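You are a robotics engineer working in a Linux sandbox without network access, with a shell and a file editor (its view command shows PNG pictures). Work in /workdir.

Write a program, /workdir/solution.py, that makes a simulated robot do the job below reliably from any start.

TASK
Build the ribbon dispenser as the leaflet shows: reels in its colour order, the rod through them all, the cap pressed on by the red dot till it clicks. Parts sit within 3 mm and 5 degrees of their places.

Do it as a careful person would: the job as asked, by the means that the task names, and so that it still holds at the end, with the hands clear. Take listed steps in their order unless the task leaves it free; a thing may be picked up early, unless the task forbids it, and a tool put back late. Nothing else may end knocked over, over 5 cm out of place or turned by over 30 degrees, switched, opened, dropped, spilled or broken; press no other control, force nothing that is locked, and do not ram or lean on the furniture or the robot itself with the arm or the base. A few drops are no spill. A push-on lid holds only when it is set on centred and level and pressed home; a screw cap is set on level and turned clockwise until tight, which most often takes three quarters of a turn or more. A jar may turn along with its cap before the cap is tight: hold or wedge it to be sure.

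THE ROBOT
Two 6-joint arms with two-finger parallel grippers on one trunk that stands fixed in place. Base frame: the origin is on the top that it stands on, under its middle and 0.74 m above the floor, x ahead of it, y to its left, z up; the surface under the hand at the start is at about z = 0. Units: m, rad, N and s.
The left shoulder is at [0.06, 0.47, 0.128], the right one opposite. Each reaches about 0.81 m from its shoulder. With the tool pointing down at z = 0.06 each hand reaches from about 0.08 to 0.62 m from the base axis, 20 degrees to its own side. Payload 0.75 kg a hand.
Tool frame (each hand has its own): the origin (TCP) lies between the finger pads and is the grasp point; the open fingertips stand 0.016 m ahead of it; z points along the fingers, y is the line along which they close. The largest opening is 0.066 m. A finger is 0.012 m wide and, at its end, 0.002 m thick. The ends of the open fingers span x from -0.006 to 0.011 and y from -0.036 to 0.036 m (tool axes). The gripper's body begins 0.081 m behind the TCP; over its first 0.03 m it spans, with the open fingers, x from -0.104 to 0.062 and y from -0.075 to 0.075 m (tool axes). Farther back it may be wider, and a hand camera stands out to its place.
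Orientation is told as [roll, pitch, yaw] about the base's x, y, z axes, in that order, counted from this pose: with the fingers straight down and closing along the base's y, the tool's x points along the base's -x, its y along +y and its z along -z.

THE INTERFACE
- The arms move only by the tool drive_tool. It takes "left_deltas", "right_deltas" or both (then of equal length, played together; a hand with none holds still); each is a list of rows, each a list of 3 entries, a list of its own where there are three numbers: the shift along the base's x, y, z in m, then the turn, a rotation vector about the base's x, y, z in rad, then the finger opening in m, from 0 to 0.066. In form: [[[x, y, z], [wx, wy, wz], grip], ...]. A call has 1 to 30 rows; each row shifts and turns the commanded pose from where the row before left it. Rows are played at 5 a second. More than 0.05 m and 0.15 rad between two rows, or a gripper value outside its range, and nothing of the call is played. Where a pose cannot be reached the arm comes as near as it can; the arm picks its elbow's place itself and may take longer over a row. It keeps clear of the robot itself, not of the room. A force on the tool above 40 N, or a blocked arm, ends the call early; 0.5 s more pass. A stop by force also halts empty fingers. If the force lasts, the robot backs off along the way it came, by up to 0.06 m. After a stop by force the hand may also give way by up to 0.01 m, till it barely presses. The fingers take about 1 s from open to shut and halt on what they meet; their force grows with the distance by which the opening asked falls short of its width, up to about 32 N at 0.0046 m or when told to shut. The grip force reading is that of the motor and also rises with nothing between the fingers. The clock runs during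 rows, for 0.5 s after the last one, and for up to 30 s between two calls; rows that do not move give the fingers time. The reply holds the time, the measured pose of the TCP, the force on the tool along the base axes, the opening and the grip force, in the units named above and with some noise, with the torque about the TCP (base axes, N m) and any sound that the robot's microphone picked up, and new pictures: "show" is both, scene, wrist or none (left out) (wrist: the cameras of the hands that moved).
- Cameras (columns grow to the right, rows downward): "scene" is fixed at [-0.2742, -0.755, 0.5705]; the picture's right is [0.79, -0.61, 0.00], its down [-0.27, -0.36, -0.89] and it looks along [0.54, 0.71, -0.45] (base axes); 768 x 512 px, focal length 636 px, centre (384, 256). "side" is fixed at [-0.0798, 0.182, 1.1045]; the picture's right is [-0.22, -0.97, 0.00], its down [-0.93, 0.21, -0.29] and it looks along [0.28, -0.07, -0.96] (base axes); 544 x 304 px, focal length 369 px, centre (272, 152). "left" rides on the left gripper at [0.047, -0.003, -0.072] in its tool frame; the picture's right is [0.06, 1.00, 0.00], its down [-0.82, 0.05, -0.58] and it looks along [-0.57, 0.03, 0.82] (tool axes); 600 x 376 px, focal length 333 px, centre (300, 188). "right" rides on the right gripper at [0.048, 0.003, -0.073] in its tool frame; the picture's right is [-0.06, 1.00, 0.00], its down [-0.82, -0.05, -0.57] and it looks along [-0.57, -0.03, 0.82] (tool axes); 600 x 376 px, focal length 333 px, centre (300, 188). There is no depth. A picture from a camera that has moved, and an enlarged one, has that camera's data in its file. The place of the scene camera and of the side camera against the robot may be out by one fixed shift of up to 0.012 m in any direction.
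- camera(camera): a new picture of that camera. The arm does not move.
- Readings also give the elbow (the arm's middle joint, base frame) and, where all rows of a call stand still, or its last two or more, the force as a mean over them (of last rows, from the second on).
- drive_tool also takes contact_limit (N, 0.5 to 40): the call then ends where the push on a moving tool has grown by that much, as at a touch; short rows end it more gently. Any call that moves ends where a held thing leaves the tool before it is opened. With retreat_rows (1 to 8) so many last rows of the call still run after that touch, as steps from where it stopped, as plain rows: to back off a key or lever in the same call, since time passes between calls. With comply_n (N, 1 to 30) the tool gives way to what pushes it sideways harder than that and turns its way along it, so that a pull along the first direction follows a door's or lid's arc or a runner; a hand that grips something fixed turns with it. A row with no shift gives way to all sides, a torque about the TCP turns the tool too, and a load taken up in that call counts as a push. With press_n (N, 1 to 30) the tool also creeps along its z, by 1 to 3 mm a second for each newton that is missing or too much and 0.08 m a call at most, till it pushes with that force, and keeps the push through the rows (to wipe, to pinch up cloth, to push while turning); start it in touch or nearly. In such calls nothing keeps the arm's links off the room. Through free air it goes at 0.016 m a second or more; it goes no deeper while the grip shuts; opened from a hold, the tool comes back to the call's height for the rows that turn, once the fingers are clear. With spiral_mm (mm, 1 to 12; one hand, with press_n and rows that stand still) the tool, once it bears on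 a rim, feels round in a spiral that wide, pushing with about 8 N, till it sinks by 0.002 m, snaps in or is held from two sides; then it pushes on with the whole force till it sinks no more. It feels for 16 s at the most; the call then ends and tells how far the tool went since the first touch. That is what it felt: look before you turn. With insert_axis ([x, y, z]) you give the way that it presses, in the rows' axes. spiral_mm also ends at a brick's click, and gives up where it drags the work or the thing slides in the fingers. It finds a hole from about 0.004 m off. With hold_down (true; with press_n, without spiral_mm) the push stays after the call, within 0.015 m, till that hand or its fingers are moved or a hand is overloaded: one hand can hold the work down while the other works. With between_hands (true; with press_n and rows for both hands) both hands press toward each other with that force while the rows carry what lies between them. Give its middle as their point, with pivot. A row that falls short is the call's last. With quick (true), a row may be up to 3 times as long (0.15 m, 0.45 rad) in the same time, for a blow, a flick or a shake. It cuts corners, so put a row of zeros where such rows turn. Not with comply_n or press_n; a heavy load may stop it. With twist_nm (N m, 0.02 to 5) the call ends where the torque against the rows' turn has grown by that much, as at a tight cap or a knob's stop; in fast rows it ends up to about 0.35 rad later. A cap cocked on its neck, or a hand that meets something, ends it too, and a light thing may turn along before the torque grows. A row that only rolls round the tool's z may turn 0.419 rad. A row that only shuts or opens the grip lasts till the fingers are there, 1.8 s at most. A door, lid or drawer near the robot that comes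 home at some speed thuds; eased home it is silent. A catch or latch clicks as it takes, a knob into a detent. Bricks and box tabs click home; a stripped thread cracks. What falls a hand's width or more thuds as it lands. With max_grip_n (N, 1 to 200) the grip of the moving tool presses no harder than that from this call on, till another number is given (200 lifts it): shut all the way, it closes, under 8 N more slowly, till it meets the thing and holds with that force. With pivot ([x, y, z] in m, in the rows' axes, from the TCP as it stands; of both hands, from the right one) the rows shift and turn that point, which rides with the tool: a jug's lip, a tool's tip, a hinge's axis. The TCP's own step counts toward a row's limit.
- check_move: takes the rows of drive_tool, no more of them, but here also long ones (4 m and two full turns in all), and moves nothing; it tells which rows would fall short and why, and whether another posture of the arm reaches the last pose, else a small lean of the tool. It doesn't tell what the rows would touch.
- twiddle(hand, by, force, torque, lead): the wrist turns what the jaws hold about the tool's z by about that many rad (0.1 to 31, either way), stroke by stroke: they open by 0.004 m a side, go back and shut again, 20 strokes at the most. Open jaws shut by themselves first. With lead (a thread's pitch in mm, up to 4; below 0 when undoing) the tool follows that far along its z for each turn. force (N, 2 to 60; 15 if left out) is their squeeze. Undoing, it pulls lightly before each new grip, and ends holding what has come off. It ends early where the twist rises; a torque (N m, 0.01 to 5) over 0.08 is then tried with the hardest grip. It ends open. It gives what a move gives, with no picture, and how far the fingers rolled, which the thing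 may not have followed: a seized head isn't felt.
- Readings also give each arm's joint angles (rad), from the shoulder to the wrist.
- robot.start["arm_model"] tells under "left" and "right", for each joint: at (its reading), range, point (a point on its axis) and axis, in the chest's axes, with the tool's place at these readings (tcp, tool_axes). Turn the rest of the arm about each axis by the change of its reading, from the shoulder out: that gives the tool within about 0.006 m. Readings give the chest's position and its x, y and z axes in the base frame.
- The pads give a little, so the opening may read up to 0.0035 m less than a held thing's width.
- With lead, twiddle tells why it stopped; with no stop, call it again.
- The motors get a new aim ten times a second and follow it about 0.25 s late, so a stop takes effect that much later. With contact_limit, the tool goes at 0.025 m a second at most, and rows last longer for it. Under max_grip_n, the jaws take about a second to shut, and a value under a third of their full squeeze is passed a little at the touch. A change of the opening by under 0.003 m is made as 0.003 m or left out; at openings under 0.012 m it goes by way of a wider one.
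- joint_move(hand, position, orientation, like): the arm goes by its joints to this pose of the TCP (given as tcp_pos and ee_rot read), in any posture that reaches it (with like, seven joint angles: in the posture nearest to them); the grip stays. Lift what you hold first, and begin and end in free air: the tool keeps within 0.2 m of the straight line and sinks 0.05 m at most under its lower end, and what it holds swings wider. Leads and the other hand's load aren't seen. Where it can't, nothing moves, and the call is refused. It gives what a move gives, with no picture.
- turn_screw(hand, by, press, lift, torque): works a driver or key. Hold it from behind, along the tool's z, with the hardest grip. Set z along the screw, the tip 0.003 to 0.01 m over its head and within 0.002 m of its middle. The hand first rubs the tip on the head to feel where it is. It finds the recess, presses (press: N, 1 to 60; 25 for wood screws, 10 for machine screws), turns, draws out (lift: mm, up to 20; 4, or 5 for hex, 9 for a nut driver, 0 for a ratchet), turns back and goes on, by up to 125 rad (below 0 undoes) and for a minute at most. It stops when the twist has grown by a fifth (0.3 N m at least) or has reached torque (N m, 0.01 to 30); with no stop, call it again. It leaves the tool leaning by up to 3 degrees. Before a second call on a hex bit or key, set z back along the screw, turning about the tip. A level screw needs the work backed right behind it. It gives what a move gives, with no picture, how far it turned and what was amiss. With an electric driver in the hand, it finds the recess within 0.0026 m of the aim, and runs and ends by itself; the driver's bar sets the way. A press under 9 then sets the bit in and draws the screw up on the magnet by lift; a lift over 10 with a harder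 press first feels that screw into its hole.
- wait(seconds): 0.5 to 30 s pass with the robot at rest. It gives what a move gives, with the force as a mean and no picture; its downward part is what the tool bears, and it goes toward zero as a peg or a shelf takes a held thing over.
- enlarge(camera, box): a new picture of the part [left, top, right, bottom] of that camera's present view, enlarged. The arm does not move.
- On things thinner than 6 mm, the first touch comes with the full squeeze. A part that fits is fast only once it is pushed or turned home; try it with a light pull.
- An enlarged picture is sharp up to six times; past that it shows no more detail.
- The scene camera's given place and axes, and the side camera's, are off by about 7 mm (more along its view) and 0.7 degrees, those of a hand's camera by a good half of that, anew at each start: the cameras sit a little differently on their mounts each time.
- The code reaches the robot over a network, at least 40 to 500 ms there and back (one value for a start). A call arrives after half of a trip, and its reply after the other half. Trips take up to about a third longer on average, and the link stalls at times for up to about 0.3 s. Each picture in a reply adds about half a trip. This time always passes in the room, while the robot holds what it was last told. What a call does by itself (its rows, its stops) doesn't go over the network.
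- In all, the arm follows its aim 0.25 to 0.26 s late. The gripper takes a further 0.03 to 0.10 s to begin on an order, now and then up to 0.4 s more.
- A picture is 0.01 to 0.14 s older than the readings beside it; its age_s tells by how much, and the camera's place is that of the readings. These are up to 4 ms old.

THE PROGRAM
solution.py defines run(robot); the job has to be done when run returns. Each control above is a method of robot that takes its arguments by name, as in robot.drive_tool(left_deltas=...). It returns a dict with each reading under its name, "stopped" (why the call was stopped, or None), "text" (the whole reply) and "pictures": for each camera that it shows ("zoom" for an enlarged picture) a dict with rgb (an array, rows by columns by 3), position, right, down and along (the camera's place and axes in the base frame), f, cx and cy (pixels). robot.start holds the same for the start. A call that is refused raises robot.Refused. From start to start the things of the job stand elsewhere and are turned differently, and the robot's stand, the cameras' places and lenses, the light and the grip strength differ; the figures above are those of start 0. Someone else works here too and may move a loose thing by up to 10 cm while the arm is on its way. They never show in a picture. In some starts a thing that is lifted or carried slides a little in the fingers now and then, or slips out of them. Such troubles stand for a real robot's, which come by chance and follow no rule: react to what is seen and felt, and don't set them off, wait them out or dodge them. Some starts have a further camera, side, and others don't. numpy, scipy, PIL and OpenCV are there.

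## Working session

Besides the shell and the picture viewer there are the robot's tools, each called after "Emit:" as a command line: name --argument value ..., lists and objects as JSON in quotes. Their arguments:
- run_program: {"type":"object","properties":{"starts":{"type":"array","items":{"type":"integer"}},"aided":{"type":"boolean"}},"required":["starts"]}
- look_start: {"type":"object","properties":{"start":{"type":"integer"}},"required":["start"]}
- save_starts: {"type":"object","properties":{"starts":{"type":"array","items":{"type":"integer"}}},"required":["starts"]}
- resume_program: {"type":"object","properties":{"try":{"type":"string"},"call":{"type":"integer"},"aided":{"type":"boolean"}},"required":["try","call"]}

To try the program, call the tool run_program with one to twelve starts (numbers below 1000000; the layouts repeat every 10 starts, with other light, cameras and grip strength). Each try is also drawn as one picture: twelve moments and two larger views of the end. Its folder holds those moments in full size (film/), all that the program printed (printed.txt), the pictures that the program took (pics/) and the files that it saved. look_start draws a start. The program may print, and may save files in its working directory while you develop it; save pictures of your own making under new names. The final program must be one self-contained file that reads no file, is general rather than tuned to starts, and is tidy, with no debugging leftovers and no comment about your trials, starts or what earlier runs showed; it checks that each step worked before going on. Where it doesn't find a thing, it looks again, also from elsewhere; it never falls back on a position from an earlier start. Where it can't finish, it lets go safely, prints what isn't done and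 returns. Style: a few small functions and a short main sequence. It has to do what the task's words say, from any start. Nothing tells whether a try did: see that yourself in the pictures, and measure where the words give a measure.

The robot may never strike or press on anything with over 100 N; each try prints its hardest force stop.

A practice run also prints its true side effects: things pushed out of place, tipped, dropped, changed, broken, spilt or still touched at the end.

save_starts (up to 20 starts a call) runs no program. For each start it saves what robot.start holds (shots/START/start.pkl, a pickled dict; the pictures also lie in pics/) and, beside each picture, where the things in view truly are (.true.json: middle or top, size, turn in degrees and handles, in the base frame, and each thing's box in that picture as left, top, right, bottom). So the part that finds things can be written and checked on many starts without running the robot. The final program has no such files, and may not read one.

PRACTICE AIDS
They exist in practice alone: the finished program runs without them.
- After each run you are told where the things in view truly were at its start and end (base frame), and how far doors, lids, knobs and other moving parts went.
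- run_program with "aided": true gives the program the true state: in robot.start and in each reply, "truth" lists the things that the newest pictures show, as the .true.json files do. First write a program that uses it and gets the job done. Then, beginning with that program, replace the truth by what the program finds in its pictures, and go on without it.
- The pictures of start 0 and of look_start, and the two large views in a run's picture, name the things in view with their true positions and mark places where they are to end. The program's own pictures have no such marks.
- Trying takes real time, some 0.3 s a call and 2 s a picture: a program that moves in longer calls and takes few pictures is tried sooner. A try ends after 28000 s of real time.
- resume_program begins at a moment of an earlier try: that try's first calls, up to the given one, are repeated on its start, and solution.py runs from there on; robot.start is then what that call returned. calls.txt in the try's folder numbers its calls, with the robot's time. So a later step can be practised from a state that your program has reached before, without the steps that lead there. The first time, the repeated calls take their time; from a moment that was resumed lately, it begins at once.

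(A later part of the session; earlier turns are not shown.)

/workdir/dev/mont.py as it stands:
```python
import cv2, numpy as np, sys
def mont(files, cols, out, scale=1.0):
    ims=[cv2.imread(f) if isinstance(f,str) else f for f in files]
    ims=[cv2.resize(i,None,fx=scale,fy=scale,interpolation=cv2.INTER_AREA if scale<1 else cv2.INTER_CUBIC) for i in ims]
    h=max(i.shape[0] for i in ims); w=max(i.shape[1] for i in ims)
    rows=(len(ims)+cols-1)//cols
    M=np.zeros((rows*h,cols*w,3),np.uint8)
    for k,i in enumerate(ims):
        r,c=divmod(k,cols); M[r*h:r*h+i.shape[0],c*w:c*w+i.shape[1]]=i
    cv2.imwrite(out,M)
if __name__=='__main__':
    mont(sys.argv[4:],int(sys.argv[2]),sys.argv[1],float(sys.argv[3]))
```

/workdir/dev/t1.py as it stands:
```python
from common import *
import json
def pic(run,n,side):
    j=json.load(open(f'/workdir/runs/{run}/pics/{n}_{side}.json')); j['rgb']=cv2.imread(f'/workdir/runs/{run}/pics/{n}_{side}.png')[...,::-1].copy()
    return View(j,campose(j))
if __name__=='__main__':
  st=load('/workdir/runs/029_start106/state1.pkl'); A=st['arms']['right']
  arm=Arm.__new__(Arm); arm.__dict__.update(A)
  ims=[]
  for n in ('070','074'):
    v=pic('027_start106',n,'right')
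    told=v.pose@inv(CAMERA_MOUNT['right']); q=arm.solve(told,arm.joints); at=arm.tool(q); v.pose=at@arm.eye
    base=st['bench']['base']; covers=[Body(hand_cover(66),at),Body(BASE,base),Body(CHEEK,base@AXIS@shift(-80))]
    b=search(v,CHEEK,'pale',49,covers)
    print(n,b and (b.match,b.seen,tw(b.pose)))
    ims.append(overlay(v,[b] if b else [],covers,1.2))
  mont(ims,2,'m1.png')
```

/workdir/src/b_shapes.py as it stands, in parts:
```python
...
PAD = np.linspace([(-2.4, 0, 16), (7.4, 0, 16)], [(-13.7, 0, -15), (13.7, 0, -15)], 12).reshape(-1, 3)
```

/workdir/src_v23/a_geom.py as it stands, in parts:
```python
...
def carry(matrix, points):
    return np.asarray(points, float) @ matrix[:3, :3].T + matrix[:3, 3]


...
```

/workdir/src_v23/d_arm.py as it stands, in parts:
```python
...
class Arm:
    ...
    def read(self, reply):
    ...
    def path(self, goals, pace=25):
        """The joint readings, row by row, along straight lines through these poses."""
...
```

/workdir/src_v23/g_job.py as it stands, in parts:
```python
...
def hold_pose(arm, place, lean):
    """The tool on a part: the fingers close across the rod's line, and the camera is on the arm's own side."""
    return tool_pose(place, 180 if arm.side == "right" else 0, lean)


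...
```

```bash
cd /workdir && sed -n 290,540p src/g_job.py; cat dev/z_debug.py dev/build.sh
```

```text
            say("slid", x, bench.off_seat(rod))
            if bench.off_seat(rod)[0] < x - 5:
                say("TROUBLE snag")
                break
        else:
            return
    raise Trouble("the rod is stuck")


def check_seat(bench, arm, part, along=3.5):
    """Look at a part that was let go; if it is not in its place, it counts as loose again."""
    released = part.on_base
    for distance in (70, 45):
        part.on_base = part.seat
        travel(arm, bench.base @ part.seat @ inv(part.in_hand) @ shift(z=-distance))
        views = bench.watch(arm)
        guesses = [*around(bench.base @ part.seat, zs=(5, 10)), bench.base @ released]
        shown = bench.measure(part, views, guesses, np.maximum(part.play, 3 * np.eye(6)[2]))
        say("placed", part.name, shown, bench.off_seat(part))
        if shown and np.all(np.abs(bench.off_seat(part)) < (along, 2.5, 2.5, 4, 4, 4)):
            part.on_base = part.seat
            return
    part.pose, part.on_base = bench.where(part) if shown else None, None
    raise Trouble(f"the {part.name} is not in its place")


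# ---------------------------------------------------------------- the steps of the leaflet

def fit_cheek(bench, arm, cheek):
    if cheek.on_base is None:
        bring(bench, arm, cheek)
        line_up(bench, cheek, shift(cheek.clear[0] / 2, 0, 22), 2)
        enter(bench, cheek, Z, 10, 7, 0.7)
        lower(bench, cheek, 0.5)
        let_go(bench, cheek, OPEN)
    check_seat(bench, arm, cheek)


def set_reel(bench, arm, reel):
    if reel.on_base is None:
        bring(bench, arm, reel)
        line_up(bench, reel, shift(reel.clear[0] / 2, 0, 22), 2)
        enter(bench, reel, Z, 8, 7, 0.9)
        lower(bench, reel, 0.5)
        let_go(bench, reel, OPEN)
    check_seat(bench, arm, reel)


def start_rod(bench, arm, rod):
    """Thread the rod, held by its shaft, until the fingers are close to the cheek."""
    if rod.on_base is None:
        if not rod.hand:
            pick(bench, arm, rod)
        post_helper(bench, bench.other(arm))
        travel(arm, aim_for(bench, rod, shift(rod.clear[0], 0, 45)), height=100)
        bench.watch(arm)
        line_up(bench, rod, shift(*rod.clear), 1.5)
        enter(bench, rod, -X, 187, 9, 0.9)
        slide(bench, rod, -14 - inv(rod.in_hand)[0, 3], 1)
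        let_go(bench, rod, 30)


def hold_knob(bench, arm, rod):
    hold = hold_pose(arm, KNOB_HOLD, 20)
    post_helper(bench, bench.other(arm))
    travel(arm, bench.where(rod) @ hold @ shift(z=-50), height=100)
    views = bench.watch(arm)
    if not bench.measure(rod, views, around(bench.where(rod), range(-18, 19, 6), pitches=(-2, 0, 2)), rod.play):
        raise Trouble("the rod is not where it was left")
    say("rod", bench.off_seat(rod))
    grasp_at(arm, bench.where(rod) @ hold, 22)
    rod.hand, rod.in_hand, rod.on_base = arm, inv(arm.at) @ bench.where(rod), None


def push_rod(bench, arm, rod):
    """Push the rod by its knob through the far cheek, and keep hold of it."""
    if not rod.hand:
        hold_knob(bench, arm, rod)
    if bench.off_seat(rod)[0] < -23:
        slide(bench, rod, -33, 1)
        enter(bench, rod, -X, 27, 9, 1)
    slide(bench, rod, -0.5, 0)
    bench.helper = None


def squeeze(bench, limit):
    """Both hands bear toward each other along the rod, until the cap clicks or the push has grown to the limit.
    The last of the way is left to the hand that feels less of its own friction."""
    lines, senses = {bench.left: bench.left.at, bench.right: bench.right.at}, {bench.left: 1, bench.right: -1}
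    pushing = list(lines)
    with suppress(Trouble):
        for _ in range(60):
            loads, plans = {arm: np.linalg.norm(arm.force) for arm in pushing}, {}
            pushing = pushing if max(loads.values()) < 22 else [min(loads, key=loads.get)]
            if bench.right.clicked or min(loads.values()) > limit:
                break
            for arm, line in lines.items():
                axis, stray = np.r_[senses[arm] * bench.base[:3, 0], 0, 0, 0], way(arm.at, line)
                step = 1.4 * (arm in pushing) * axis + 0.6 * (stray - (stray @ axis) * axis)
                plans[arm] = [arm.aim + np.linalg.solve(arm.chain(arm.joints)[1], step)] * 2
            play(plans)
            say("press", *(tw(inv(bench.base @ AXIS) @ a.at)[:3] for a in lines), *(a.force @ bench.base[:3, :3] for a in lines), [a.side for a in pushing])
    play({arm: [arm.aim + share * (arm.joints + arm.sag - arm.aim) for share in (0.3, 0.6, 1, 1)] for arm in lines})


def set_on_cap(bench, arm, cap):
    """Push the cap onto the rod, against the hand that holds the knob, as hard as the two grips hold."""
    if not bench.rod.hand:
        push_rod(bench, bench.left, bench.rod)
    arm.clicked = False
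    bring(bench, arm, cap)
    enter(bench, cap, X, 14.5, 7.5, 0.8)
    squeeze(bench, 24)


def back_up(bench, arm, x):
    """Set the tips of the shut fingers on the rod's line, this far along it."""
    for lean in (30, 35, 25, 20):
        tips = AXIS @ hold_pose(arm, (x, 0, -2), lean) @ shift(2.4, 0, -16)
        if arm.reaches(bench.base @ tips @ shift(z=-50), bench.base @ tips):
            break
    say("back up", arm.side, lean)
    travel(arm, bench.base @ tips @ shift(z=-50), height=100)
    bench.watch(arm)
    arm.fingers(0)
    arm.settle(bench.base @ tips, pace=10)


def press_cap(bench, arm, cap):
    """A cap that is too stiff for the grips is pressed home between the fingertips."""
    if cap.on_base is None and not (cap.hand and arm.clicked):
        set_on_cap(bench, arm, cap)
    for part in (part for part in (cap, bench.rod) if part.hand):
        let_go(bench, part, 40)
    bench.rod.on_base = bench.rod.seat
    if not arm.clicked:
        check_seat(bench, arm, cap, along=9)
        back_up(bench, bench.left, -119)
        back_up(bench, bench.right, 123)
        squeeze(bench, 40)
        for hand in (bench.right, bench.left):
            back_off(hand, 0)
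    if not arm.clicked:
        raise Trouble("the cap did not click")
    check_seat(bench, arm, cap)


def lay_bar(bench, arm, bar):
    """The reels leave no room for the fingers further down, so the bar slides the last of the way by itself."""
    post_helper(bench, bench.other(arm))
    if bar.on_base is None:
        if not bar.hand:
            pick(bench, arm, bar)
        if arm.opening > bar.width + 0.3:
            put_back(bar, along=-90)
            raise Trouble("the guide bar was gripped askew, and now lies where the hand can stand upright")
        bring(bench, arm, bar)
        enter(bench, bar, Z, 14, 6.5, 0.8)
        lower(bench, bar, 8)
        let_go(bench, bar, 21)
    check_seat(bench, arm, bar)


# ---------------------------------------------------------------- carrying on after trouble

def withdraw(bench, part):
    """Draw the held part back along the line of its seat, if it is on that line."""
    offset, outward = bench.off_seat(part)[:3], unit(np.array(part.clear))
    left = (part.clear - offset) @ outward
    if left > 0 and np.linalg.norm(np.cross(offset, outward)) < 15:
        part.hand.move(pose(bench.base[:3, :3] @ outward * left) @ part.hand.at, pace=8, free=False)


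def recover(bench, arm, part):
    """Stop pushing, and get the hand and what it holds clear."""
    for hand in (bench.left, bench.right):
        hand.relax()
    for held in (held for held in bench.parts if held.hand and held.hand.opening < 2.5):
        held.on_base = inv(bench.base) @ bench.where(held) if bench.threaded(held) else None
        held.hand = held.pose = None
    if not part.hand:
        if arm.at[2, 3] < 100:
            back_off(arm, min(OPEN, max(arm.opening, part.width) + 10))
    elif part is bench.rod and inv(part.in_hand)[0, 3] < 0:
        let_go(bench, part, 40)
    elif not (part is bench.cap and arm.clicked):
        withdraw(bench, part)
        if part.shape in (REEL, CAP):
            put_back(part)


def make_room(bench, arm):
    other = bench.other(arm)
    if other is not bench.helper and not bench.threaded(bench.held(other)):
        park(other)


def prepare(bench, arm):
    """Know where the base is (an empty hand has to look for it), and get the idle hand out of the way."""
    if bench.lost or not arm.mounted:
        bench.helper, finder = None, bench.other(arm) if bench.held(arm) else arm
        make_room(bench, finder)
        find_base(bench, finder)
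    make_room(bench, arm)


def persist(bench, step, arm, part):
    """Do one step; after trouble, get clear and try again. Tells whether it is done."""
    for attempt in range(5):
        try:
            if attempt:
                recover(bench, arm, part)
            prepare(bench, arm)
            step(bench, arm, part)
            return True
        except Trouble as trouble:
            say("TROUBLE", part.name, trouble)
            print(f"Trouble with the {part.name}: {trouble}")
    return False


def clear_away(bench):
    """Set down what is still held, and take both hands out of the way."""
    for part in (part for part in bench.parts[::-1] if part.hand):
        with suppress(Trouble):
            recover(bench, part.hand, part)
            if part.hand and (part is bench.cap or bench.threaded(part)):
                let_go(bench, part, 40)
            elif part.hand:
                put_back(part)
    for arm in (bench.left, bench.right):
        with suppress(Trouble):
            if arm.at[2, 3] < 100:
                back_off(arm, min(OPEN, arm.opening + 20))
        with suppress(Trouble):
            park(arm)


def run(robot):
    bench = Bench(robot)
    left, right = bench.left, bench.right
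    steps = [*((fit_cheek, right, cheek) for cheek in bench.cheeks),
             *((set_reel, left, reel) for reel in bench.reels[::-1]),
             (start_rod, left, bench.rod), (push_rod, left, bench.rod),
             (press_cap, right, bench.cap), (lay_bar, right, bench.bar)]
    while steps and persist(bench, *steps[0]):
        steps.pop(0)
    clear_away(bench)
    print("Not done: " + ", ".join(dict.fromkeys(part.name for _, _, part in steps)) if steps else "Done.")


import pickle as _pickle, time as _time
np.set_printoptions(precision=2, suppress=True, linewidth=200, legacy='1.25')
_S = dict(n=0, calls=0, t=0, moves=[])
_LOG = open('log.txt', 'w')
def tw(T): return twist(T) / RADIANS
def say(*a): print(f"[c{_S['calls']} t{_S['t']:.0f} p{_time.process_time():.0f}]", *[round(float(x), 2) if isinstance(x, float) else x for x in a], flush=True, file=_LOG)
def _name(shape):
    return next((k for k, v in globals().items() if v is shape and k.isupper()), None)
def _pack(b, bodies):
    d = dict(b.__dict__); d['shape'] = _name(b.shape) or b.shape; d['carrier'] = bodies.index(b.carrier) if b.carrier in bodies else None
    if not isinstance(d['shape'], str): d['shape'] = dict(b.shape.__dict__)
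    return d
def note(label, view, bodies, covers):
    _S['n'] += 1; bodies = list(bodies)
    say(f"#{_S['n']}", label, [f"{_name(b.shape)} {b.match:.2f}/{b.seen:.0f}" + (f" {tw(inv(b.guess) @ b.pose).round(1)}" if i == 0 or b.carrier is None else "") for i, b in enumerate(bodies)])
    _pickle.dump(dict(label=label, jpg=cv2.imencode('.png', view.rgb)[1], f=view.f, centre=view.centre, pose=view.pose, bodies=[_pack(b, bodies) for b in bodies], covers=[_pack(b, []) for b in covers], truth=_S.get('truth')), open(f"n{_S['n']:03d}.pkl", 'wb'))
class _Spy:
    def __init__(self, robot): self._r = robot; self.start = robot.start; self.Refused = robot.Refused
    def __getattr__(self, name):
        f = getattr(self._r, name)
        def call(**kw):
            r = f(**kw); _S['calls'] += 1; _S['t'] = r.get('time_s', _S['t'])
            if r.get('truth'): _S['truth'] = r['truth']
            extra = {k: v for k, v in r.items() if not k.startswith(('left_', 'right_', 'chest', 'left joints', 'right joints')) and k not in ('text', 'pictures', 'truth', 'time_s') and v}
            extra.pop('stops so far', None)
            if extra and name != 'check_move': say('  <<', name, extra)
            if 'left the tool' in str(r.get('stopped')) and 'truth' in self.start:
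                say('   DROP at', r['left_tcp_pos'], r['right_tcp_pos'])
                self._r.wait(seconds=2); _S['calls'] += 1
                for cam in ('left' if 'left hand' in r['stopped'] else 'right', 'scene'):
                    T = self._r.camera(camera=cam)['truth']; _S['calls'] += 1
                    for t in (T['things'] if isinstance(T, dict) else T):
                        if any(w in t['name'] for w in ('cheek', 'satin', 'bar', 'reel rod', 'rod cap')): say('   DROP', cam, t['name'], t['centre'], t.get('yaw'), t.get('tilt'))
            return r
        return call
_move = Arm.move
def _logged(self, *goals, **kw):
    q0, band = self.joints, self.dead_band(goals[-1])
    _move(self, *goals, **kw)
    _S['moves'].append(dict(side=self.side, call=_S['calls'], q0=q0, q=self.joints, goal=goals[-1], at=self.at, band=band, kw=kw, aim=self.aim, err=self.errors, force=self.force, sag=self.sag))
Arm.move = _logged
_run = run
def run(robot):
    try: _run(_Spy(robot))
    finally: _pickle.dump(_S['moves'], open('moves.pkl', 'wb'))
_watch = Bench.watch
def _watched(self, arm, *a, **k):
    r = _watch(self, arm, *a, **k)
    for p in self.parts:
        if p.hand and _S.get('truth'):
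            w = self.where(p) @ shift(80.5 if p is self.rod else 0, 0, -6.5 if p.shape is CHEEK else 0)
            T = _S['truth']; T = T['things'] if isinstance(T, dict) else T
            t = min(T, key=lambda t: np.linalg.norm(1e3 * np.array(t['centre']) - w[:3, 3]))
            say('   truth', t['name'], 'est-true', w[:3, 3] - 1e3 * np.array(t['centre']), 'yaw', t['yaw'], 'tilt', t['tilt'], 'est pitch', np.degrees(np.arcsin(w[2, 0])))
    return r
Bench.watch = _watched
def _save(bench, index):
    side = lambda a: a.side if a else None
    st = dict(arms={a.side: {k: v for k, v in a.__dict__.items() if k != 'robot'} for a in (bench.left, bench.right)},
              parts=[dict(pose=p.pose, on_base=p.on_base, in_hand=p.in_hand, taken=p.taken, hand=side(p.hand)) for p in bench.parts],
              bench={k: v for k, v in bench.__dict__.items() if k in ('base', 'level', 'lost', 'doubt', 'post')}, helper=side(bench.helper), index=index, calls=_S['calls'])
    _pickle.dump(st, open(f"state{index}.pkl", 'wb'))
    say('STEP', index, 'call', _S['calls'])
_persist = persist
_RESUME = None
def persist(bench, step, arm, part):
    index = _S['step'] = _S.get('step', -1) + 1
    if _RESUME and index < _RESUME['index']: return True
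    _save(bench, index)
    return _persist(bench, step, arm, part)
_binit = Bench.__init__
def _bench_init(self, robot):
    global _RESUME
    import os
    if not os.path.exists('/workdir/dev/resume.pkl'): return _binit(self, robot)
    _RESUME = st = _pickle.load(open('/workdir/dev/resume.pkl', 'rb'))
    _ainit = Arm.__init__
    def ainit(a, robot, side): a.__dict__.update(st['arms'][side]); a.robot = robot
    Arm.__init__ = ainit; _binit(self, robot); Arm.__init__ = _ainit
    arms = {'left': self.left, 'right': self.right, None: None}
    for p, d in zip(self.parts, st['parts']): p.__dict__.update(d); p.hand = arms[d['hand']]
    self.__dict__.update(st['bench']); self.helper = arms[st['helper']]; _S['calls'] = st['calls']
Bench.__init__ = _bench_init
#!/bin/bash
cd /workdir; cat src/[a-y]_*.py > solution.py
if [ "$1" != final ]; then cat dev/z_debug.py >> solution.py
else sed -i -E '/^\s*((for view in views|if [^:]*): )?(say|note)\(/d' solution.py; grep -nE '\b(say|note|tw)\(' solution.py; fi
python3 -c "import ast;ast.parse(open('solution.py').read())" && wc -l solution.py
```

```bash
cd /workdir && ls runs | tail -12; sed -n 1,80p runs/034_start127/log.txt | cut -c1-220; ls runs/034_start127 | head -80
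```

```text
033_start128
033_start213
034_start111
034_start112
034_start115
034_start122
034_start123
034_start124
034_start127
034_start128
034_start138
034_start213
[c0 t0 p0] STEP 0 call 0
[c7 t16 p1] #1 mount ['None 0.98/130 [-1.3  0.7 -5.9  0.  -0.1 -0.1]']
[c7 t16 p4] #2 base ['None 0.98/339 [ 4.2 -6.5  2.2 -0.8  2.8  0.3]']
[c7 t16 p4]    learn right [ 0.    0.    5.39 -1.53  2.49  0.03] chi 2.88
[c10 t23 p4] #3 sight [-2.3  4.4  3.1 -0.3  0.4 -0.7] ['BASE 0.97/467 [-0. -0.  0. -0.  0.  0.]']
[c10 t23 p4]    learn right [-2.12  4.45  3.34 -0.51  0.62 -0.76] chi 4.76
[c13 t27 p4] #4 sight [ 0.2 -1.3  0.  -0.1 -0.1  0.2] ['BASE 0.97/478 [ 0. -0.  0. -0.  0.  0.]']
[c13 t27 p4]    learn right [ 0.17 -1.34  0.2  -0.08  0.05  0.17] chi 1.33
[c16 t32 p5] #5 cheek ['CHEEK 0.95/56 [ 0.   0.   0.1  0.1 -0.2  0.1]']
[c16 t32 p6] #6 cheek ['CHEEK 0.87/60 [ 0.  -0.   0.   0.3 -0.1 -0. ]']
[c17 t32 p6] hold (0, 0, -3) 20 0 margin 10
[c21 t41 p7] #7 pick cheek [ 0.3  1.6  1.3 -0.2  0.1 -0. ] z 50.4 ['CHEEK 0.81/178 [ 0.3  1.6  1.3 -0.2  0.1 -0. ]']
[c29 t55 p7] grip 55.2 [ 0.79  0.18 -0.06 -0.11  0.07 -0.02]
[c30 t58 p7]   << drive_tool {'stopped': 'stopped in row 10 (right hand): the held thing left the tool; the commanded pose is now the measured one', 'stopped in row 10 (right hand)': 'the held thing left the tool; the co
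[c30 t58 p7]    DROP at [0.2499, 0.4403, 0.2911] [0.2469, -0.3193, 0.1022]
[c32 t58 p7]    DROP right dispenser cheek [0.233, -0.254, 0.043] -81.0 0
[c32 t58 p7]    DROP right dispenser cheek [0.242, -0.304, 0.043] -81.0 17
[c32 t58 p7]    DROP right red satin reel [0.233, 0.2, 0.038] -88.0 0
[c32 t58 p7]    DROP right yellow satin reel [0.228, 0.32, 0.038] -88.0 0
[c32 t58 p7]    DROP right green satin reel [0.235, 0.14, 0.038] -88.0 0
[c32 t58 p7]    DROP right blue satin reel [0.23, 0.26, 0.038] -88.0 0
[c32 t58 p7]    DROP right guide bar [0.258, -0.412, 0.024] -81.0 0
[c32 t58 p7]    DROP right reel rod [0.085, 0.222, 0.024] -1.0 90
[c32 t58 p7]    DROP right red rod cap [0.144, -0.329, 0.02] 101.0 90
[c33 t58 p7]    DROP scene dispenser cheek [0.233, -0.254, 0.043] -81.0 0
[c33 t58 p7]    DROP scene dispenser cheek [0.242, -0.304, 0.043] -81.0 17
[c33 t58 p7]    DROP scene red satin reel [0.233, 0.2, 0.038] -88.0 0
[c33 t58 p7]    DROP scene yellow satin reel [0.228, 0.32, 0.038] -88.0 0
[c33 t58 p7]    DROP scene green satin reel [0.235, 0.14, 0.038] -88.0 0
[c33 t58 p7]    DROP scene blue satin reel [0.23, 0.26, 0.038] -88.0 0
[c33 t58 p7]    DROP scene guide bar [0.258, -0.412, 0.024] -81.0 0
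[c33 t58 p7]    DROP scene reel rod [0.085, 0.222, 0.024] -1.0 90
[c33 t58 p7]    DROP scene red rod cap [0.144, -0.329, 0.02] 101.0 90
[c33 t58 p7] TROUBLE cheek a move was cut short: stopped in row 10 (right hand): the held thing left the tool; the commanded pose is now the measured one
[c42 t75 p8] #8 cheek ['CHEEK 0.72/44 [-4.  -1.9 -0.2  0.2 -2.4  5.1]']
[c43 t75 p8] hold (0, 0, -3) 20 0 margin 10
[c47 t82 p9] #9 pick cheek [ 9.  15.4 -0.7 -0.8 -1.1 -3.4] z 48.5 ['CHEEK 0.60/178 [ 4.   5.4  7.  -0.8 -1.1 -3.4]']
[c51 t90 p10] #10 cheek ['CHEEK 0.74/58 [-4.8 -6.   0.1 -0.  -3.2  0. ]']
[c52 t90 p10] hold (0, 0, -3) 20 0 margin 10
[c56 t97 p11] #11 pick cheek [ 4.3  1.7  1.7  1.8 -1.8 -2.1] z 51.3 ['CHEEK 0.68/183 [ 4.3  1.7  1.7  1.8 -1.8 -2.1]']
[c61 t106 p12] #12 cheek []
[c64 t112 p12] #13 cheek []
[c67 t117 p13] #14 cheek ['CHEEK 0.46/50 [ 3.9 -4.7  0.  -0.   0.8  0.8]']
[c70 t123 p14] #15 cheek ['CHEEK 0.67/58 [-5.2  5.7  0.   0.2  1.7  3.6]']
[c73 t128 p16] #16 cheek ['CHEEK 0.64/56 [-5.4 -5.4 -0.   0.   0.9 -2.4]']
[c76 t133 p17] #17 cheek ['CHEEK 0.76/57 [-3.2 -5.8  0.1 -0.2 -4.4 -4.4]']
[c77 t133 p17] hold (0, 0, -3) 20 0 margin 10
[c81 t140 p17] #18 pick cheek [ 4.7  1.7  2.4  1.  -1.8 -1.1] z 51.9 ['CHEEK 0.68/185 [ 4.7  1.7  2.4  1.  -1.8 -1.1]']
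[c85 t148 p19] #19 cheek ['CHEEK 0.59/72 [-0.1 -0.   0.1 -0.3 -0.2  0.2]']
[c88 t154 p19] #20 cheek []
[c91 t159 p20] #21 cheek ['CHEEK 0.41/56 [ 0.4 -2.4  0.   0.   0.8 -0.2]']
[c94 t165 p21] #22 cheek ['CHEEK 0.65/58 [ 0.9 -5.4  0.1 -0.  -1.8  9.5]']
[c97 t170 p22] #23 cheek ['CHEEK 0.70/35 [ 0.1  0.1 -0.1  0.   0.3 -1.2]']
[c98 t170 p22] hold (0, 0, -3) 20 0 margin 10
[c102 t178 p23] #24 pick cheek [ 8.8 14.3 -0.5 -1.2 -1.1 -0.8] z 48.5 ['CHEEK 0.52/179 [ 3.8  4.3  7.1 -1.2 -1.1 -0.8]']
[c106 t186 p24] #25 cheek ['CHEEK 0.67/61 [-5.  -3.   0.4 -0.1  3.2 -3. ]']
[c109 t191 p25] #26 cheek ['CHEEK 0.58/71 [-0.1  0.   0.1 -0.2 -0.2  0.1]']
[c112 t197 p25] #27 cheek []
[c115 t202 p26] #28 cheek ['CHEEK 0.38/59 [ 0.2 -0.1  0.  -0.1 -0.4  3.5]']
[c118 t208 p27] #29 cheek ['CHEEK 0.67/58 [0.4 0.  0.  0.2 1.8 0.9]']
[c121 t213 p28] #30 cheek ['CHEEK 0.63/64 [ 1.1 -0.  -0.1  0.1 -2.2 -0.8]']
[c121 t213 p28] TROUBLE cheek the cheek is not found
[c126 t220 p29] #31 cheek ['CHEEK 0.67/61 [-0.1  0.   0.3 -0.   0.1 -0.1]']
[c129 t226 p30] #32 cheek ['CHEEK 0.58/72 [ 0.1 -0.   0.1  0.2  0.2  0.1]']
[c132 t232 p31] #33 cheek []
[c135 t237 p32] #34 cheek ['CHEEK 0.41/58 [ 0.7 -5.2  0.  -0.   0.7 -3.9]']
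[c138 t243 p33] #35 cheek ['CHEEK 0.63/58 [ 1.1  0.   0.3  0.1 -1.8  5. ]']
[c141 t248 p34] #36 cheek ['CHEEK 0.67/59 [-4.9 -3.7 -0.1  0.  -2.2 -0.7]']
[c141 t248 p34] TROUBLE cheek the cheek is not found
[c146 t255 p35] #37 cheek ['CHEEK 0.73/37 [0.8 0.3 0.  0.  0.4 5.8]']
[c147 t255 p35] hold (0, 0, -3) 20 0 margin 10
[c151 t262 p35] #38 pick cheek [ 4.6  1.4  2.1  2.1 -2.2 -2.7] z 51.4 ['CHEEK 0.68/184 [ 4.6  1.4  2.1  2.1 -2.2 -2.7]']
[c156 t271 p36] #39 cheek []
[c159 t277 p37] #40 cheek []
[c162 t282 p38] #41 cheek ['CHEEK 0.35/60 [ 0.5  0.   0.  -0.1 -0.1  5.2]']
[c165 t288 p39] #42 cheek ['CHEEK 0.68/58 [-4.6  0.1  0.2  0.1 -2.   5.4]']
[c168 t293 p40] #43 cheek ['CHEEK 0.67/49 [ 0.7  1.1 -0.1  0.2 -1.2 -0.3]']
[c171 t298 p41] #44 cheek ['CHEEK 0.66/61 [ 0.   0.1  0.2  0.   0.1 -0.8]']
[c171 t298 p41] TROUBLE cheek the cheek is not found
[c176 t306 p42] #45 cheek ['CHEEK 0.58/72 [-0.1  0.   0.1 -0.2 -0.2  0.2]']
calls.txt
film
film.png
log.txt
moves.pkl
n001.pkl
n002.pkl
n003.pkl
n004.pkl
n005.pkl
n006.pkl
n007.pkl
n008.pkl
n009.pkl
n010.pkl
n011.pkl
n012.pkl
n013.pkl
n014.pkl
n015.pkl
n016.pkl
n017.pkl
n018.pkl
n019.pkl
n020.pkl
n021.pkl
n022.pkl
n023.pkl
n024.pkl
n025.pkl
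n026.pkl
n027.pkl
n028.pkl
n029.pkl
n030.pkl
n031.pkl
n032.pkl
n033.pkl
n034.pkl
n035.pkl
n036.pkl
n037.pkl
n038.pkl
n039.pkl
n040.pkl
n041.pkl
n042.pkl
n043.pkl
n044.pkl
n045.pkl
n046.pkl
n047.pkl
n048.pkl
n049.pkl
n050.pkl
pics
printed.txt
solution.py
state0.pkl
```

```bash
cd /workdir && for s in 123 124 128; do echo == $s; grep -n -B14 -A2 "catch the cheek" runs/034_start$s/log.txt | cut -c1-230; done
```

```text
== 123
162-[c172 t320 p29] entered yellow reel [ 0.17 -0.83  1.35  0.39  0.21  0.08] in hand [   1.72   -0.07    3.53   -0.39 -160.09    0.05]
163-[c173 t323 p29] lower [-0.29 -0.28  0.43 -0.1  -0.19  0.05] [ 0.2 -3.7 -0.1]
164-[c177 t328 p29] #69 sight [ 0.  -0.4  0.1  0.4 -0.1  0.3] ['BASE 0.98/170 [-0.   0.   0.   0.1 -0.   0. ]', 'CHEEK 0.00/0', 'CHEEK 0.98/45', 'REEL 0.96/326', 'REEL 0.97/196', 'REEL 0.99/154']
165-[c177 t328 p29]    learn left [ 0.08 -0.29 -0.23 -0.04 -0.11  0.16] chi 1.0
166-[c177 t328 p29] #70 measure yellow reel [-0.2  0.1  0.3 -0.2 -0.2  0.1] ['REEL 0.97/326 [-0.2  0.1  0.3 -0.2 -0.2  0.1]']
167-[c177 t328 p29] placed yellow reel 0.97 [-0.15  0.12  0.29 -0.18 -0.22  0.14]
168-[c177 t328 p29] STEP 5 call 177
169-[c178 t328 p30] hold (3, 0, 3) 20 0 margin 10
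170-[c181 t334 p30] #71 pick red reel [-2.2 -0.2 -0.  -0.   0.2 -0.3] z 37.8 ['REEL 0.94/368 [-2.2 -0.2 -0.  -0.   0.2 -0.3]']
171-[c185 t342 p30] grip 53.9 [ 0.11  0.93  0.07  0.03 -0.06 -0.  ]
172-[c190 t352 p30] #72 sight [-0.1 -0.2 -0.3 -0.2  0.3  0.1] ['BASE 0.92/82 [-0.1 -0.  -0.1  0.   0.2 -0. ]', 'CHEEK 0.00/0', 'CHEEK 0.00/0', 'REEL 1.00/30', 'REEL 0.00/0', 'REEL 0.00/0']
173-[c190 t352 p30]    learn left [-0.07 -0.37 -0.47 -0.21  0.23  0.15] chi 0.94
174-[c190 t352 p30] #73 measure red reel [ 0.4 -0.1  0.8 -0.  -0.3  0.5] ['REEL 0.96/416 [ 0.4 -0.1  0.8 -0.  -0.3  0.5]']
175-[c190 t352 p30]    truth red satin reel est-true [ 4.33  0.17 -0.1 ] yaw -62.0 tilt 0 est pitch 0.63
176:[c190 t352 p30] TROUBLE red reel the red reel has slid so far that the fingers would catch the cheek
177-[c201 t372 p30] hold (3, 0, 3) 20 0 margin 10
178-[c203 t374 p30] #74 pick red reel [ 0.7  0.2  0.   0.3 -0.1  0.3] z 37.8 ['REEL 0.93/365 [ 0.7  0.2  0.   0.3 -0.1  0.3]']
== 124
160-[c175 t301 p25] entered yellow reel [-1.5  -1.4   1.02  0.36  0.1   0.19] in hand [   0.61   -0.04    2.76   -0.38 -160.02    0.06]
161-[c176 t303 p25] lower [-0.82 -0.31  0.39 -0.02 -0.08  0.18] [ 0.8 -1.7  0.4]
162-[c180 t308 p26] #68 sight [-0.3 -0.4  0.   0.2 -0.1  0.1] ['BASE 0.98/190 [ 0.1  0.   0.2 -0.1  0.1 -0. ]', 'CHEEK 0.00/0', 'CHEEK 0.97/59', 'REEL 0.97/317', 'REEL 0.98/193', 'REEL 1.00/152']
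163-[c180 t308 p26]    learn left [-0.17 -0.34 -0.39 -0.27  0.02  0.05] chi 1.55
164-[c180 t308 p26] #69 measure yellow reel [-0.4 -0.1  0.1  0.1 -0.3  0.2] ['REEL 0.97/317 [-0.4 -0.1  0.1  0.1 -0.3  0.2]']
165-[c180 t308 p26] placed yellow reel 0.97 [-0.43 -0.06  0.11  0.14 -0.34  0.19]
166-[c180 t308 p26] STEP 5 call 180
167-[c181 t308 p26] hold (3, 0, 3) 20 0 margin 10
168-[c184 t314 p26] #70 pick red reel [-1.1  2.1 -0.9  0.1  0.4 -1.2] z 37.5 ['REEL 0.95/356 [-1.1  2.1 -0.9  0.1  0.4 -1.2]']
169-[c188 t321 p26] grip 54.0 [ 0.43 -0.49  0.47  0.21  0.07 -0.26]
170-[c192 t329 p26] #71 sight [ 0.3  0.1  0.1 -0.4 -0.2  0.3] ['BASE 0.92/99 [ 0.3  0.1 -0.  -0.3  0.   0.2]', 'CHEEK 0.00/0', 'CHEEK 0.00/0', 'REEL 0.99/33', 'REEL 0.00/0', 'REEL 0.00/0']
171-[c192 t329 p26]    learn left [ 0.2  -0.1  -0.26 -0.63 -0.23  0.3 ] chi 1.77
172-[c192 t329 p26] #72 measure red reel [ 0.4  0.   1.1 -0.  -0.3 -0.3] ['REEL 0.96/413 [ 0.4  0.   1.1 -0.  -0.3 -0.3]']
173-[c192 t329 p26]    truth red satin reel est-true [-1.48  1.43 -0.13] yaw -74.0 tilt 0 est pitch 0.36
174:[c192 t329 p26] TROUBLE red reel the red reel has slid so far that the fingers would catch the cheek
175-[c203 t348 p26] hold (3, 0, 3) 20 0 margin 10
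176-[c206 t351 p26] #73 pick red reel [-1.  -0.7  0.3  0.1 -0.1 -0.2] z 37.7 ['REEL 0.94/355 [-1.  -0.7  0.3  0.1 -0.1 -0.2]']
== 128
169-[c180 t359 p43] placed yellow reel 0.96 [ 0.43 -0.    0.16  0.14 -0.17  0.11]
170-[c180 t359 p43] STEP 5 call 180
171-[c181 t359 p43] hold (3, 0, 3) 20 0 margin 10
172-[c184 t366 p43] #70 pick red reel [ 0.3  1.   0.6 -0.1  0.1 -0.6] z 38.0 ['REEL 0.94/360 [ 0.3  1.   0.6 -0.1  0.1 -0.6]']
173-[c189 t376 p43] grip 54.1 [ 0.56 -0.04  0.13  0.18  0.06  0.07]
174-[c194 t386 p44] #71 sight [ 0.3  0.1  0.   0.2 -0.5  0.2] ['BASE 0.91/148 [-0.4 -0.  -0.1  0.3  0.2 -0. ]', 'CHEEK 0.98/23', 'CHEEK 0.00/0', 'REEL 0.99/56', 'REEL 0.00/0', 'REEL 0.00/0']
175-[c194 t386 p44]    learn left [ 0.25  0.09 -0.03 -0.06 -0.45  0.25] chi 0.93
176-[c194 t386 p44] #72 measure red reel [-0.1  0.   0.1 -0.  -0.2 -0.1] ['REEL 0.96/407 [-0.1  0.   0.1 -0.  -0.2 -0.1]']
177-[c194 t386 p44]    truth red satin reel est-true [ 5.15 -0.08 -0.43] yaw -76.0 tilt 1 est pitch 0.26
178-[c196 t390 p44] #73 sight [-0.7 -0.  -0.4 -0.   0.4 -0.1] ['BASE 0.98/103 [-0.1  0.1  0.   0.1  0.1  0. ]', 'CHEEK 0.88/155', 'CHEEK 0.95/36', 'REEL 0.00/0', 'REEL 0.00/0', 'REEL 0.99/115']
179-[c196 t390 p44]    learn left [-0.54  0.01 -0.46 -0.08 -0.04  0.08] chi 1.39
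180-[c196 t390 p44] #74 measure red reel [ 0.1 -0.  -0.  -0.  -0.  -0. ] ['REEL 0.95/315 [ 0.1 -0.  -0.  -0.  -0.  -0. ]']
181-[c196 t390 p44]    truth red satin reel est-true [ 4.48 -0.83 -0.68] yaw -75.0 tilt 0 est pitch 0.59
182-[c196 t390 p44] line up red reel [ 3.  0. 22.] [ 1.38  1.2   0.3   0.26 -0.55 -0.09] in hand [   3.75    0.      1.7     0.22 -160.25   -0.05]
183:[c196 t390 p44] TROUBLE red reel the red reel has slid so far that the fingers would catch the cheek
184-[c207 t411 p44] hold (3, 0, 3) 20 0 margin 10
185-[c210 t415 p44] #75 pick red reel [ 0.9 -0.4 -0.   0.3  0.1 -0.2] z 38.0 ['REEL 0.94/353 [ 0.9 -0.4 -0.   0.3  0.1 -0.2]']
```

```bash
cd /workdir && sed -n 1,200p dev/common.py; cat dev/t6.py; cat /tmp/ed.py; python3 - <<'E'
import sys; sys.path.insert(0,'dev')
exec(''.join(open(f'src/{f}.py').read() for f in 'a_geom b_shapes c_fit d_arm e_see f_bench g_job'.split()))
np.set_printoptions(precision=1,suppress=True,linewidth=200)
class A: side='left'
for inward in (3,-3):
  for lean in (20,25,15,30,10):
    h=hold_pose(A,(inward,0,3),lean)
    pad=carry(h,PAD)
    print(inward,lean,[(round(a,1),round(b,1)) for a,b in pad[:,[0,2]] if b<14][::1])
E
```

```text
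import sys,pickle,glob,os
sys.path.insert(0,'/workdir/dev')
from mont import mont
for _f in sorted(glob.glob('/workdir/src/[a-y]_*.py')): exec(compile(open(_f).read(),_f,'exec'),globals())
np.set_printoptions(precision=2,suppress=True,linewidth=190)
def load(f): return pickle.load(open(f,'rb'))
def note(*a): pass
say=print
def campose(p):
    R=np.c_[p['right'],p['down'],p['along']]; u,_,v=np.linalg.svd(R); return pose(np.array(p['position'])*1e3,u@v)
def tw(T): return twist(T)/RADIANS
def overlay(view,bodies,covers=(),scale=1,label=''):
    im=cv2.resize(np.ascontiguousarray(view.rgb[...,::-1]),None,fx=scale,fy=scale,interpolation=cv2.INTER_CUBIC)
    for b in bodies:
        t=Trace(view,b,[*bodies,*covers],3)
        if not len(t.points): continue
        m,w=t.misses(1.0)
        for p,ww in zip(t.pixels,w):
            q=((p+0.5)*scale-0.5)*16
            cv2.circle(im,(int(q[0]),int(q[1])),8,(0,255,0) if ww>0.15 else (255,0,255),-1,cv2.LINE_AA,4)
    cv2.putText(im,label,(3,14),0,0.5,(0,255,255),1)
    return im
def unpack(d):
    b=Body(None,None); b.__dict__.update(d)
    if isinstance(d['shape'],str): b.name=d['shape']; b.shape=globals()[d['shape']]
    else: b.name='?'; b.shape=Shape(); b.shape.__dict__.update(d['shape'])
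    return b
def rundir(r): return r if os.path.isdir(r) else sorted(glob.glob(f'/workdir/runs/{r}*'))[-1]
def getnote(run,n):
    d=load(f'{rundir(run)}/n{int(n):03d}.pkl')
    v=View(dict(rgb=cv2.imdecode(d['jpg'],1),f=d['f'],cx=d['centre'][0]+.5,cy=d['centre'][1]+.5),d['pose'])
    B=[unpack(b) for b in d['bodies']]
    for b in B: b.carrier=None if b.carrier is None else B[b.carrier]
    return v,B,[unpack(b) for b in d['covers']],d
from t1 import *
import time
st=load('/workdir/runs/029_start102/state1.pkl')
b=Bench.__new__(Bench); arms={}
for s in ('left','right'):
    a=arms[s]=Arm.__new__(Arm); a.__dict__.update(st['arms'][s]); setattr(b,s,a)
b.cheeks,b.reels,b.rod,b.cap,b.bar=kit(); b.parts=[*b.cheeks,*b.reels,b.rod,b.cap,b.bar]
b.__dict__.update(st['bench']); b.helper=None; b.cheeks[0].on_base=b.cheeks[0].seat
arm=b.right; ims=[]
for n in sys.argv[1:]:
    v=pic('027_start102',n,'right')
    told=v.pose@inv(CAMERA_MOUNT['right']); arm.joints=arm.solve(told,arm.joints); v.pose=arm.at@arm.eye; arm.opening=50
    p=b.cheeks[1]; p.hand=arm; p.in_hand=inv(hold_pose(arm,(0,0,-3),20)); t=time.time()
    try: b.check_grip(p,[v])
    except Trouble as e: print(e)
    body=fitted([v],CHEEK,b.where(p),b.covers(but=[p]),(2,.7,2,1.5,3,1.5))
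    print(n,tw(p.in_hand),body.match,body.seen,time.time()-t); ims.append(overlay(v,[body],b.covers(but=[p]),1.2))
mont(ims,2,'m1.png')
def sub(f,a,b):
    f='/workdir/src/'+f if not f.startswith('/') else f
    s=open(f).read(); assert s.count(a)==1,(f,s.count(a),a); open(f,'w').write(s.replace(a,b))
def between(f,a,b,new):
    f='/workdir/src/'+f
    s=open(f).read(); i=s.index(a); j=s.index(b,i) if b else len(s); open(f,'w').write(s[:i]+new+s[j:])
3 20 [(np.float64(10.7), np.float64(-11.2)), (np.float64(1.5), np.float64(-14.6)), (np.float64(10.7), np.float64(-8.2)), (np.float64(0.0), np.float64(-12.1)), (np.float64(10.7), np.float64(-5.2)), (np.float64(-1.5), np.float64(-9.7)), (np.float64(10.7), np.float64(-2.2)), (np.float64(-3.0), np.float64(-7.2)), (np.float64(10.7), np.float64(0.8)), (np.float64(-4.5), np.float64(-4.8)), (np.float64(10.7), np.float64(3.8)), (np.float64(-6.0), np.float64(-2.3)), (np.float64(10.7), np.float64(6.8)), (np.float64(-7.5), np.float64(0.1)), (np.float64(10.7), np.float64(9.8)), (np.float64(-9.0), np.float64(2.6)), (np.float64(10.7), np.float64(12.8)), (np.float64(-10.5), np.float64(5.1)), (np.float64(-12.0), np.float64(7.5)), (np.float64(-13.5), np.float64(10.0)), (np.float64(-15.0), np.float64(12.4))]
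3 25 [(np.float64(11.9), np.float64(-10.5)), (np.float64(3.1), np.float64(-14.6)), (np.float64(11.7), np.float64(-7.5)), (np.float64(1.3), np.float64(-12.3)), (np.float64(11.4), np.float64(-4.5)), (np.float64(-0.4), np.float64(-10.0)), (np.float64(11.2), np.float64(-1.5)), (np.float64(-2.1), np.float64(-7.7)), (np.float64(10.9), np.float64(1.5)), (np.float64(-3.8), np.float64(-5.4)), (np.float64(10.6), np.float64(4.5)), (np.float64(-5.5), np.float64(-3.1)), (np.float64(10.4), np.float64(7.4)), (np.float64(-7.2), np.float64(-0.8)), (np.float64(10.1), np.float64(10.4)), (np.float64(-8.9), np.float64(1.6)), (np.float64(9.9), np.float64(13.4)), (np.float64(-10.6), np.float64(3.9)), (np.float64(-12.3), np.float64(6.2)), (np.float64(-14.0), np.float64(8.5)), (np.float64(-15.8), np.float64(10.8))]
3 15 [(np.float64(9.5), np.float64(-11.8)), (np.float64(-0.0), np.float64(-14.4)), (np.float64(9.7), np.float64(-8.8)), (np.float64(-1.3), np.float64(-11.8)), (np.float64(10.0), np.float64(-5.9)), (np.float64(-2.6), np.float64(-9.2)), (np.float64(10.2), np.float64(-2.9)), (np.float64(-3.9), np.float64(-6.6)), (np.float64(10.5), np.float64(0.1)), (np.float64(-5.1), np.float64(-4.1)), (np.float64(10.8), np.float64(3.1)), (np.float64(-6.4), np.float64(-1.5)), (np.float64(11.0), np.float64(6.1)), (np.float64(-7.7), np.float64(1.1)), (np.float64(11.3), np.float64(9.1)), (np.float64(-9.0), np.float64(3.6)), (np.float64(11.6), np.float64(12.1)), (np.float64(-10.3), np.float64(6.2)), (np.float64(-11.6), np.float64(8.8)), (np.float64(-12.8), np.float64(11.4)), (np.float64(-14.1), np.float64(13.9))]
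3 30 [(np.float64(13.1), np.float64(-9.7)), (np.float64(4.6), np.float64(-14.6)), (np.float64(12.6), np.float64(-6.7)), (np.float64(2.7), np.float64(-12.4)), (np.float64(12.0), np.float64(-3.7)), (np.float64(0.8), np.float64(-10.2)), (np.float64(11.5), np.float64(-0.8)), (np.float64(-1.1), np.float64(-8.1)), (np.float64(11.0), np.float64(2.2)), (np.float64(-3.0), np.float64(-5.9)), (np.float64(10.5), np.float64(5.1)), (np.float64(-4.9), np.float64(-3.8)), (np.float64(10.0), np.float64(8.1)), (np.float64(-6.8), np.float64(-1.6)), (np.float64(9.4), np.float64(11.0)), (np.float64(-8.7), np.float64(0.5)), (np.float64(8.9), np.float64(14.0)), (np.float64(-10.6), np.float64(2.7)), (np.float64(-12.6), np.float64(4.8)), (np.float64(-14.5), np.float64(7.0)), (np.float64(-16.4), np.float64(9.1))]
3 10 [(np.float64(8.1), np.float64(-12.3)), (np.float64(-1.5), np.float64(-14.0)), (np.float64(8.7), np.float64(-9.4)), (np.float64(-2.6), np.float64(-11.4)), (np.float64(9.2), np.float64(-6.4)), (np.float64(-3.6), np.float64(-8.7)), (np.float64(9.7), np.float64(-3.5)), (np.float64(-4.7), np.float64(-6.0)), (np.float64(10.2), np.float64(-0.5)), (np.float64(-5.7), np.float64(-3.3)), (np.float64(10.8), np.float64(2.4)), (np.float64(-6.8), np.float64(-0.7)), (np.float64(11.3), np.float64(5.4)), (np.float64(-7.8), np.float64(2.0)), (np.float64(11.8), np.float64(8.3)), (np.float64(-8.9), np.float64(4.7)), (np.float64(12.3), np.float64(11.3)), (np.float64(-9.9), np.float64(7.4)), (np.float64(-11.0), np.float64(10.0)), (np.float64(-12.0), np.float64(12.7))]
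-3 20 [(np.float64(4.7), np.float64(-11.2)), (np.float64(-4.5), np.float64(-14.6)), (np.float64(4.7), np.float64(-8.2)), (np.float64(-6.0), np.float64(-12.1)), (np.float64(4.7), np.float64(-5.2)), (np.float64(-7.5), np.float64(-9.7)), (np.float64(4.7), np.float64(-2.2)), (np.float64(-9.0), np.float64(-7.2)), (np.float64(4.7), np.float64(0.8)), (np.float64(-10.5), np.float64(-4.8)), (np.float64(4.7), np.float64(3.8)), (np.float64(-12.0), np.float64(-2.3)), (np.float64(4.7), np.float64(6.8)), (np.float64(-13.5), np.float64(0.1)), (np.float64(4.7), np.float64(9.8)), (np.float64(-15.0), np.float64(2.6)), (np.float64(4.7), np.float64(12.8)), (np.float64(-16.5), np.float64(5.1)), (np.float64(-18.0), np.float64(7.5)), (np.float64(-19.5), np.float64(10.0)), (np.float64(-21.0), np.float64(12.4))]
-3 25 [(np.float64(5.9), np.float64(-10.5)), (np.float64(-2.9), np.float64(-14.6)), (np.float64(5.7), np.float64(-7.5)), (np.float64(-4.7), np.float64(-12.3)), (np.float64(5.4), np.float64(-4.5)), (np.float64(-6.4), np.float64(-10.0)), (np.float64(5.2), np.float64(-1.5)), (np.float64(-8.1), np.float64(-7.7)), (np.float64(4.9), np.float64(1.5)), (np.float64(-9.8), np.float64(-5.4)), (np.float64(4.6), np.float64(4.5)), (np.float64(-11.5), np.float64(-3.1)), (np.float64(4.4), np.float64(7.4)), (np.float64(-13.2), np.float64(-0.8)), (np.float64(4.1), np.float64(10.4)), (np.float64(-14.9), np.float64(1.6)), (np.float64(3.9), np.float64(13.4)), (np.float64(-16.6), np.float64(3.9)), (np.float64(-18.3), np.float64(6.2)), (np.float64(-20.0), np.float64(8.5)), (np.float64(-21.8), np.float64(10.8))]
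-3 15 [(np.float64(3.5), np.float64(-11.8)), (np.float64(-6.0), np.float64(-14.4)), (np.float64(3.7), np.float64(-8.8)), (np.float64(-7.3), np.float64(-11.8)), (np.float64(4.0), np.float64(-5.9)), (np.float64(-8.6), np.float64(-9.2)), (np.float64(4.2), np.float64(-2.9)), (np.float64(-9.9), np.float64(-6.6)), (np.float64(4.5), np.float64(0.1)), (np.float64(-11.1), np.float64(-4.1)), (np.float64(4.8), np.float64(3.1)), (np.float64(-12.4), np.float64(-1.5)), (np.float64(5.0), np.float64(6.1)), (np.float64(-13.7), np.float64(1.1)), (np.float64(5.3), np.float64(9.1)), (np.float64(-15.0), np.float64(3.6)), (np.float64(5.6), np.float64(12.1)), (np.float64(-16.3), np.float64(6.2)), (np.float64(-17.6), np.float64(8.8)), (np.float64(-18.8), np.float64(11.4)), (np.float64(-20.1), np.float64(13.9))]
-3 30 [(np.float64(7.1), np.float64(-9.7)), (np.float64(-1.4), np.float64(-14.6)), (np.float64(6.6), np.float64(-6.7)), (np.float64(-3.3), np.float64(-12.4)), (np.float64(6.0), np.float64(-3.7)), (np.float64(-5.2), np.float64(-10.2)), (np.float64(5.5), np.float64(-0.8)), (np.float64(-7.1), np.float64(-8.1)), (np.float64(5.0), np.float64(2.2)), (np.float64(-9.0), np.float64(-5.9)), (np.float64(4.5), np.float64(5.1)), (np.float64(-10.9), np.float64(-3.8)), (np.float64(4.0), np.float64(8.1)), (np.float64(-12.8), np.float64(-1.6)), (np.float64(3.4), np.float64(11.0)), (np.float64(-14.7), np.float64(0.5)), (np.float64(2.9), np.float64(14.0)), (np.float64(-16.6), np.float64(2.7)), (np.float64(-18.6), np.float64(4.8)), (np.float64(-20.5), np.float64(7.0)), (np.float64(-22.4), np.float64(9.1))]
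-3 10 [(np.float64(2.1), np.float64(-12.3)), (np.float64(-7.5), np.float64(-14.0)), (np.float64(2.7), np.float64(-9.4)), (np.float64(-8.6), np.float64(-11.4)), (np.float64(3.2), np.float64(-6.4)), (np.float64(-9.6), np.float64(-8.7)), (np.float64(3.7), np.float64(-3.5)), (np.float64(-10.7), np.float64(-6.0)), (np.float64(4.2), np.float64(-0.5)), (np.float64(-11.7), np.float64(-3.3)), (np.float64(4.8), np.float64(2.4)), (np.float64(-12.8), np.float64(-0.7)), (np.float64(5.3), np.float64(5.4)), (np.float64(-13.8), np.float64(2.0)), (np.float64(5.8), np.float64(8.3)), (np.float64(-14.9), np.float64(4.7)), (np.float64(6.3), np.float64(11.3)), (np.float64(-15.9), np.float64(7.4)), (np.float64(-17.0), np.float64(10.0)), (np.float64(-18.0), np.float64(12.7))]
```

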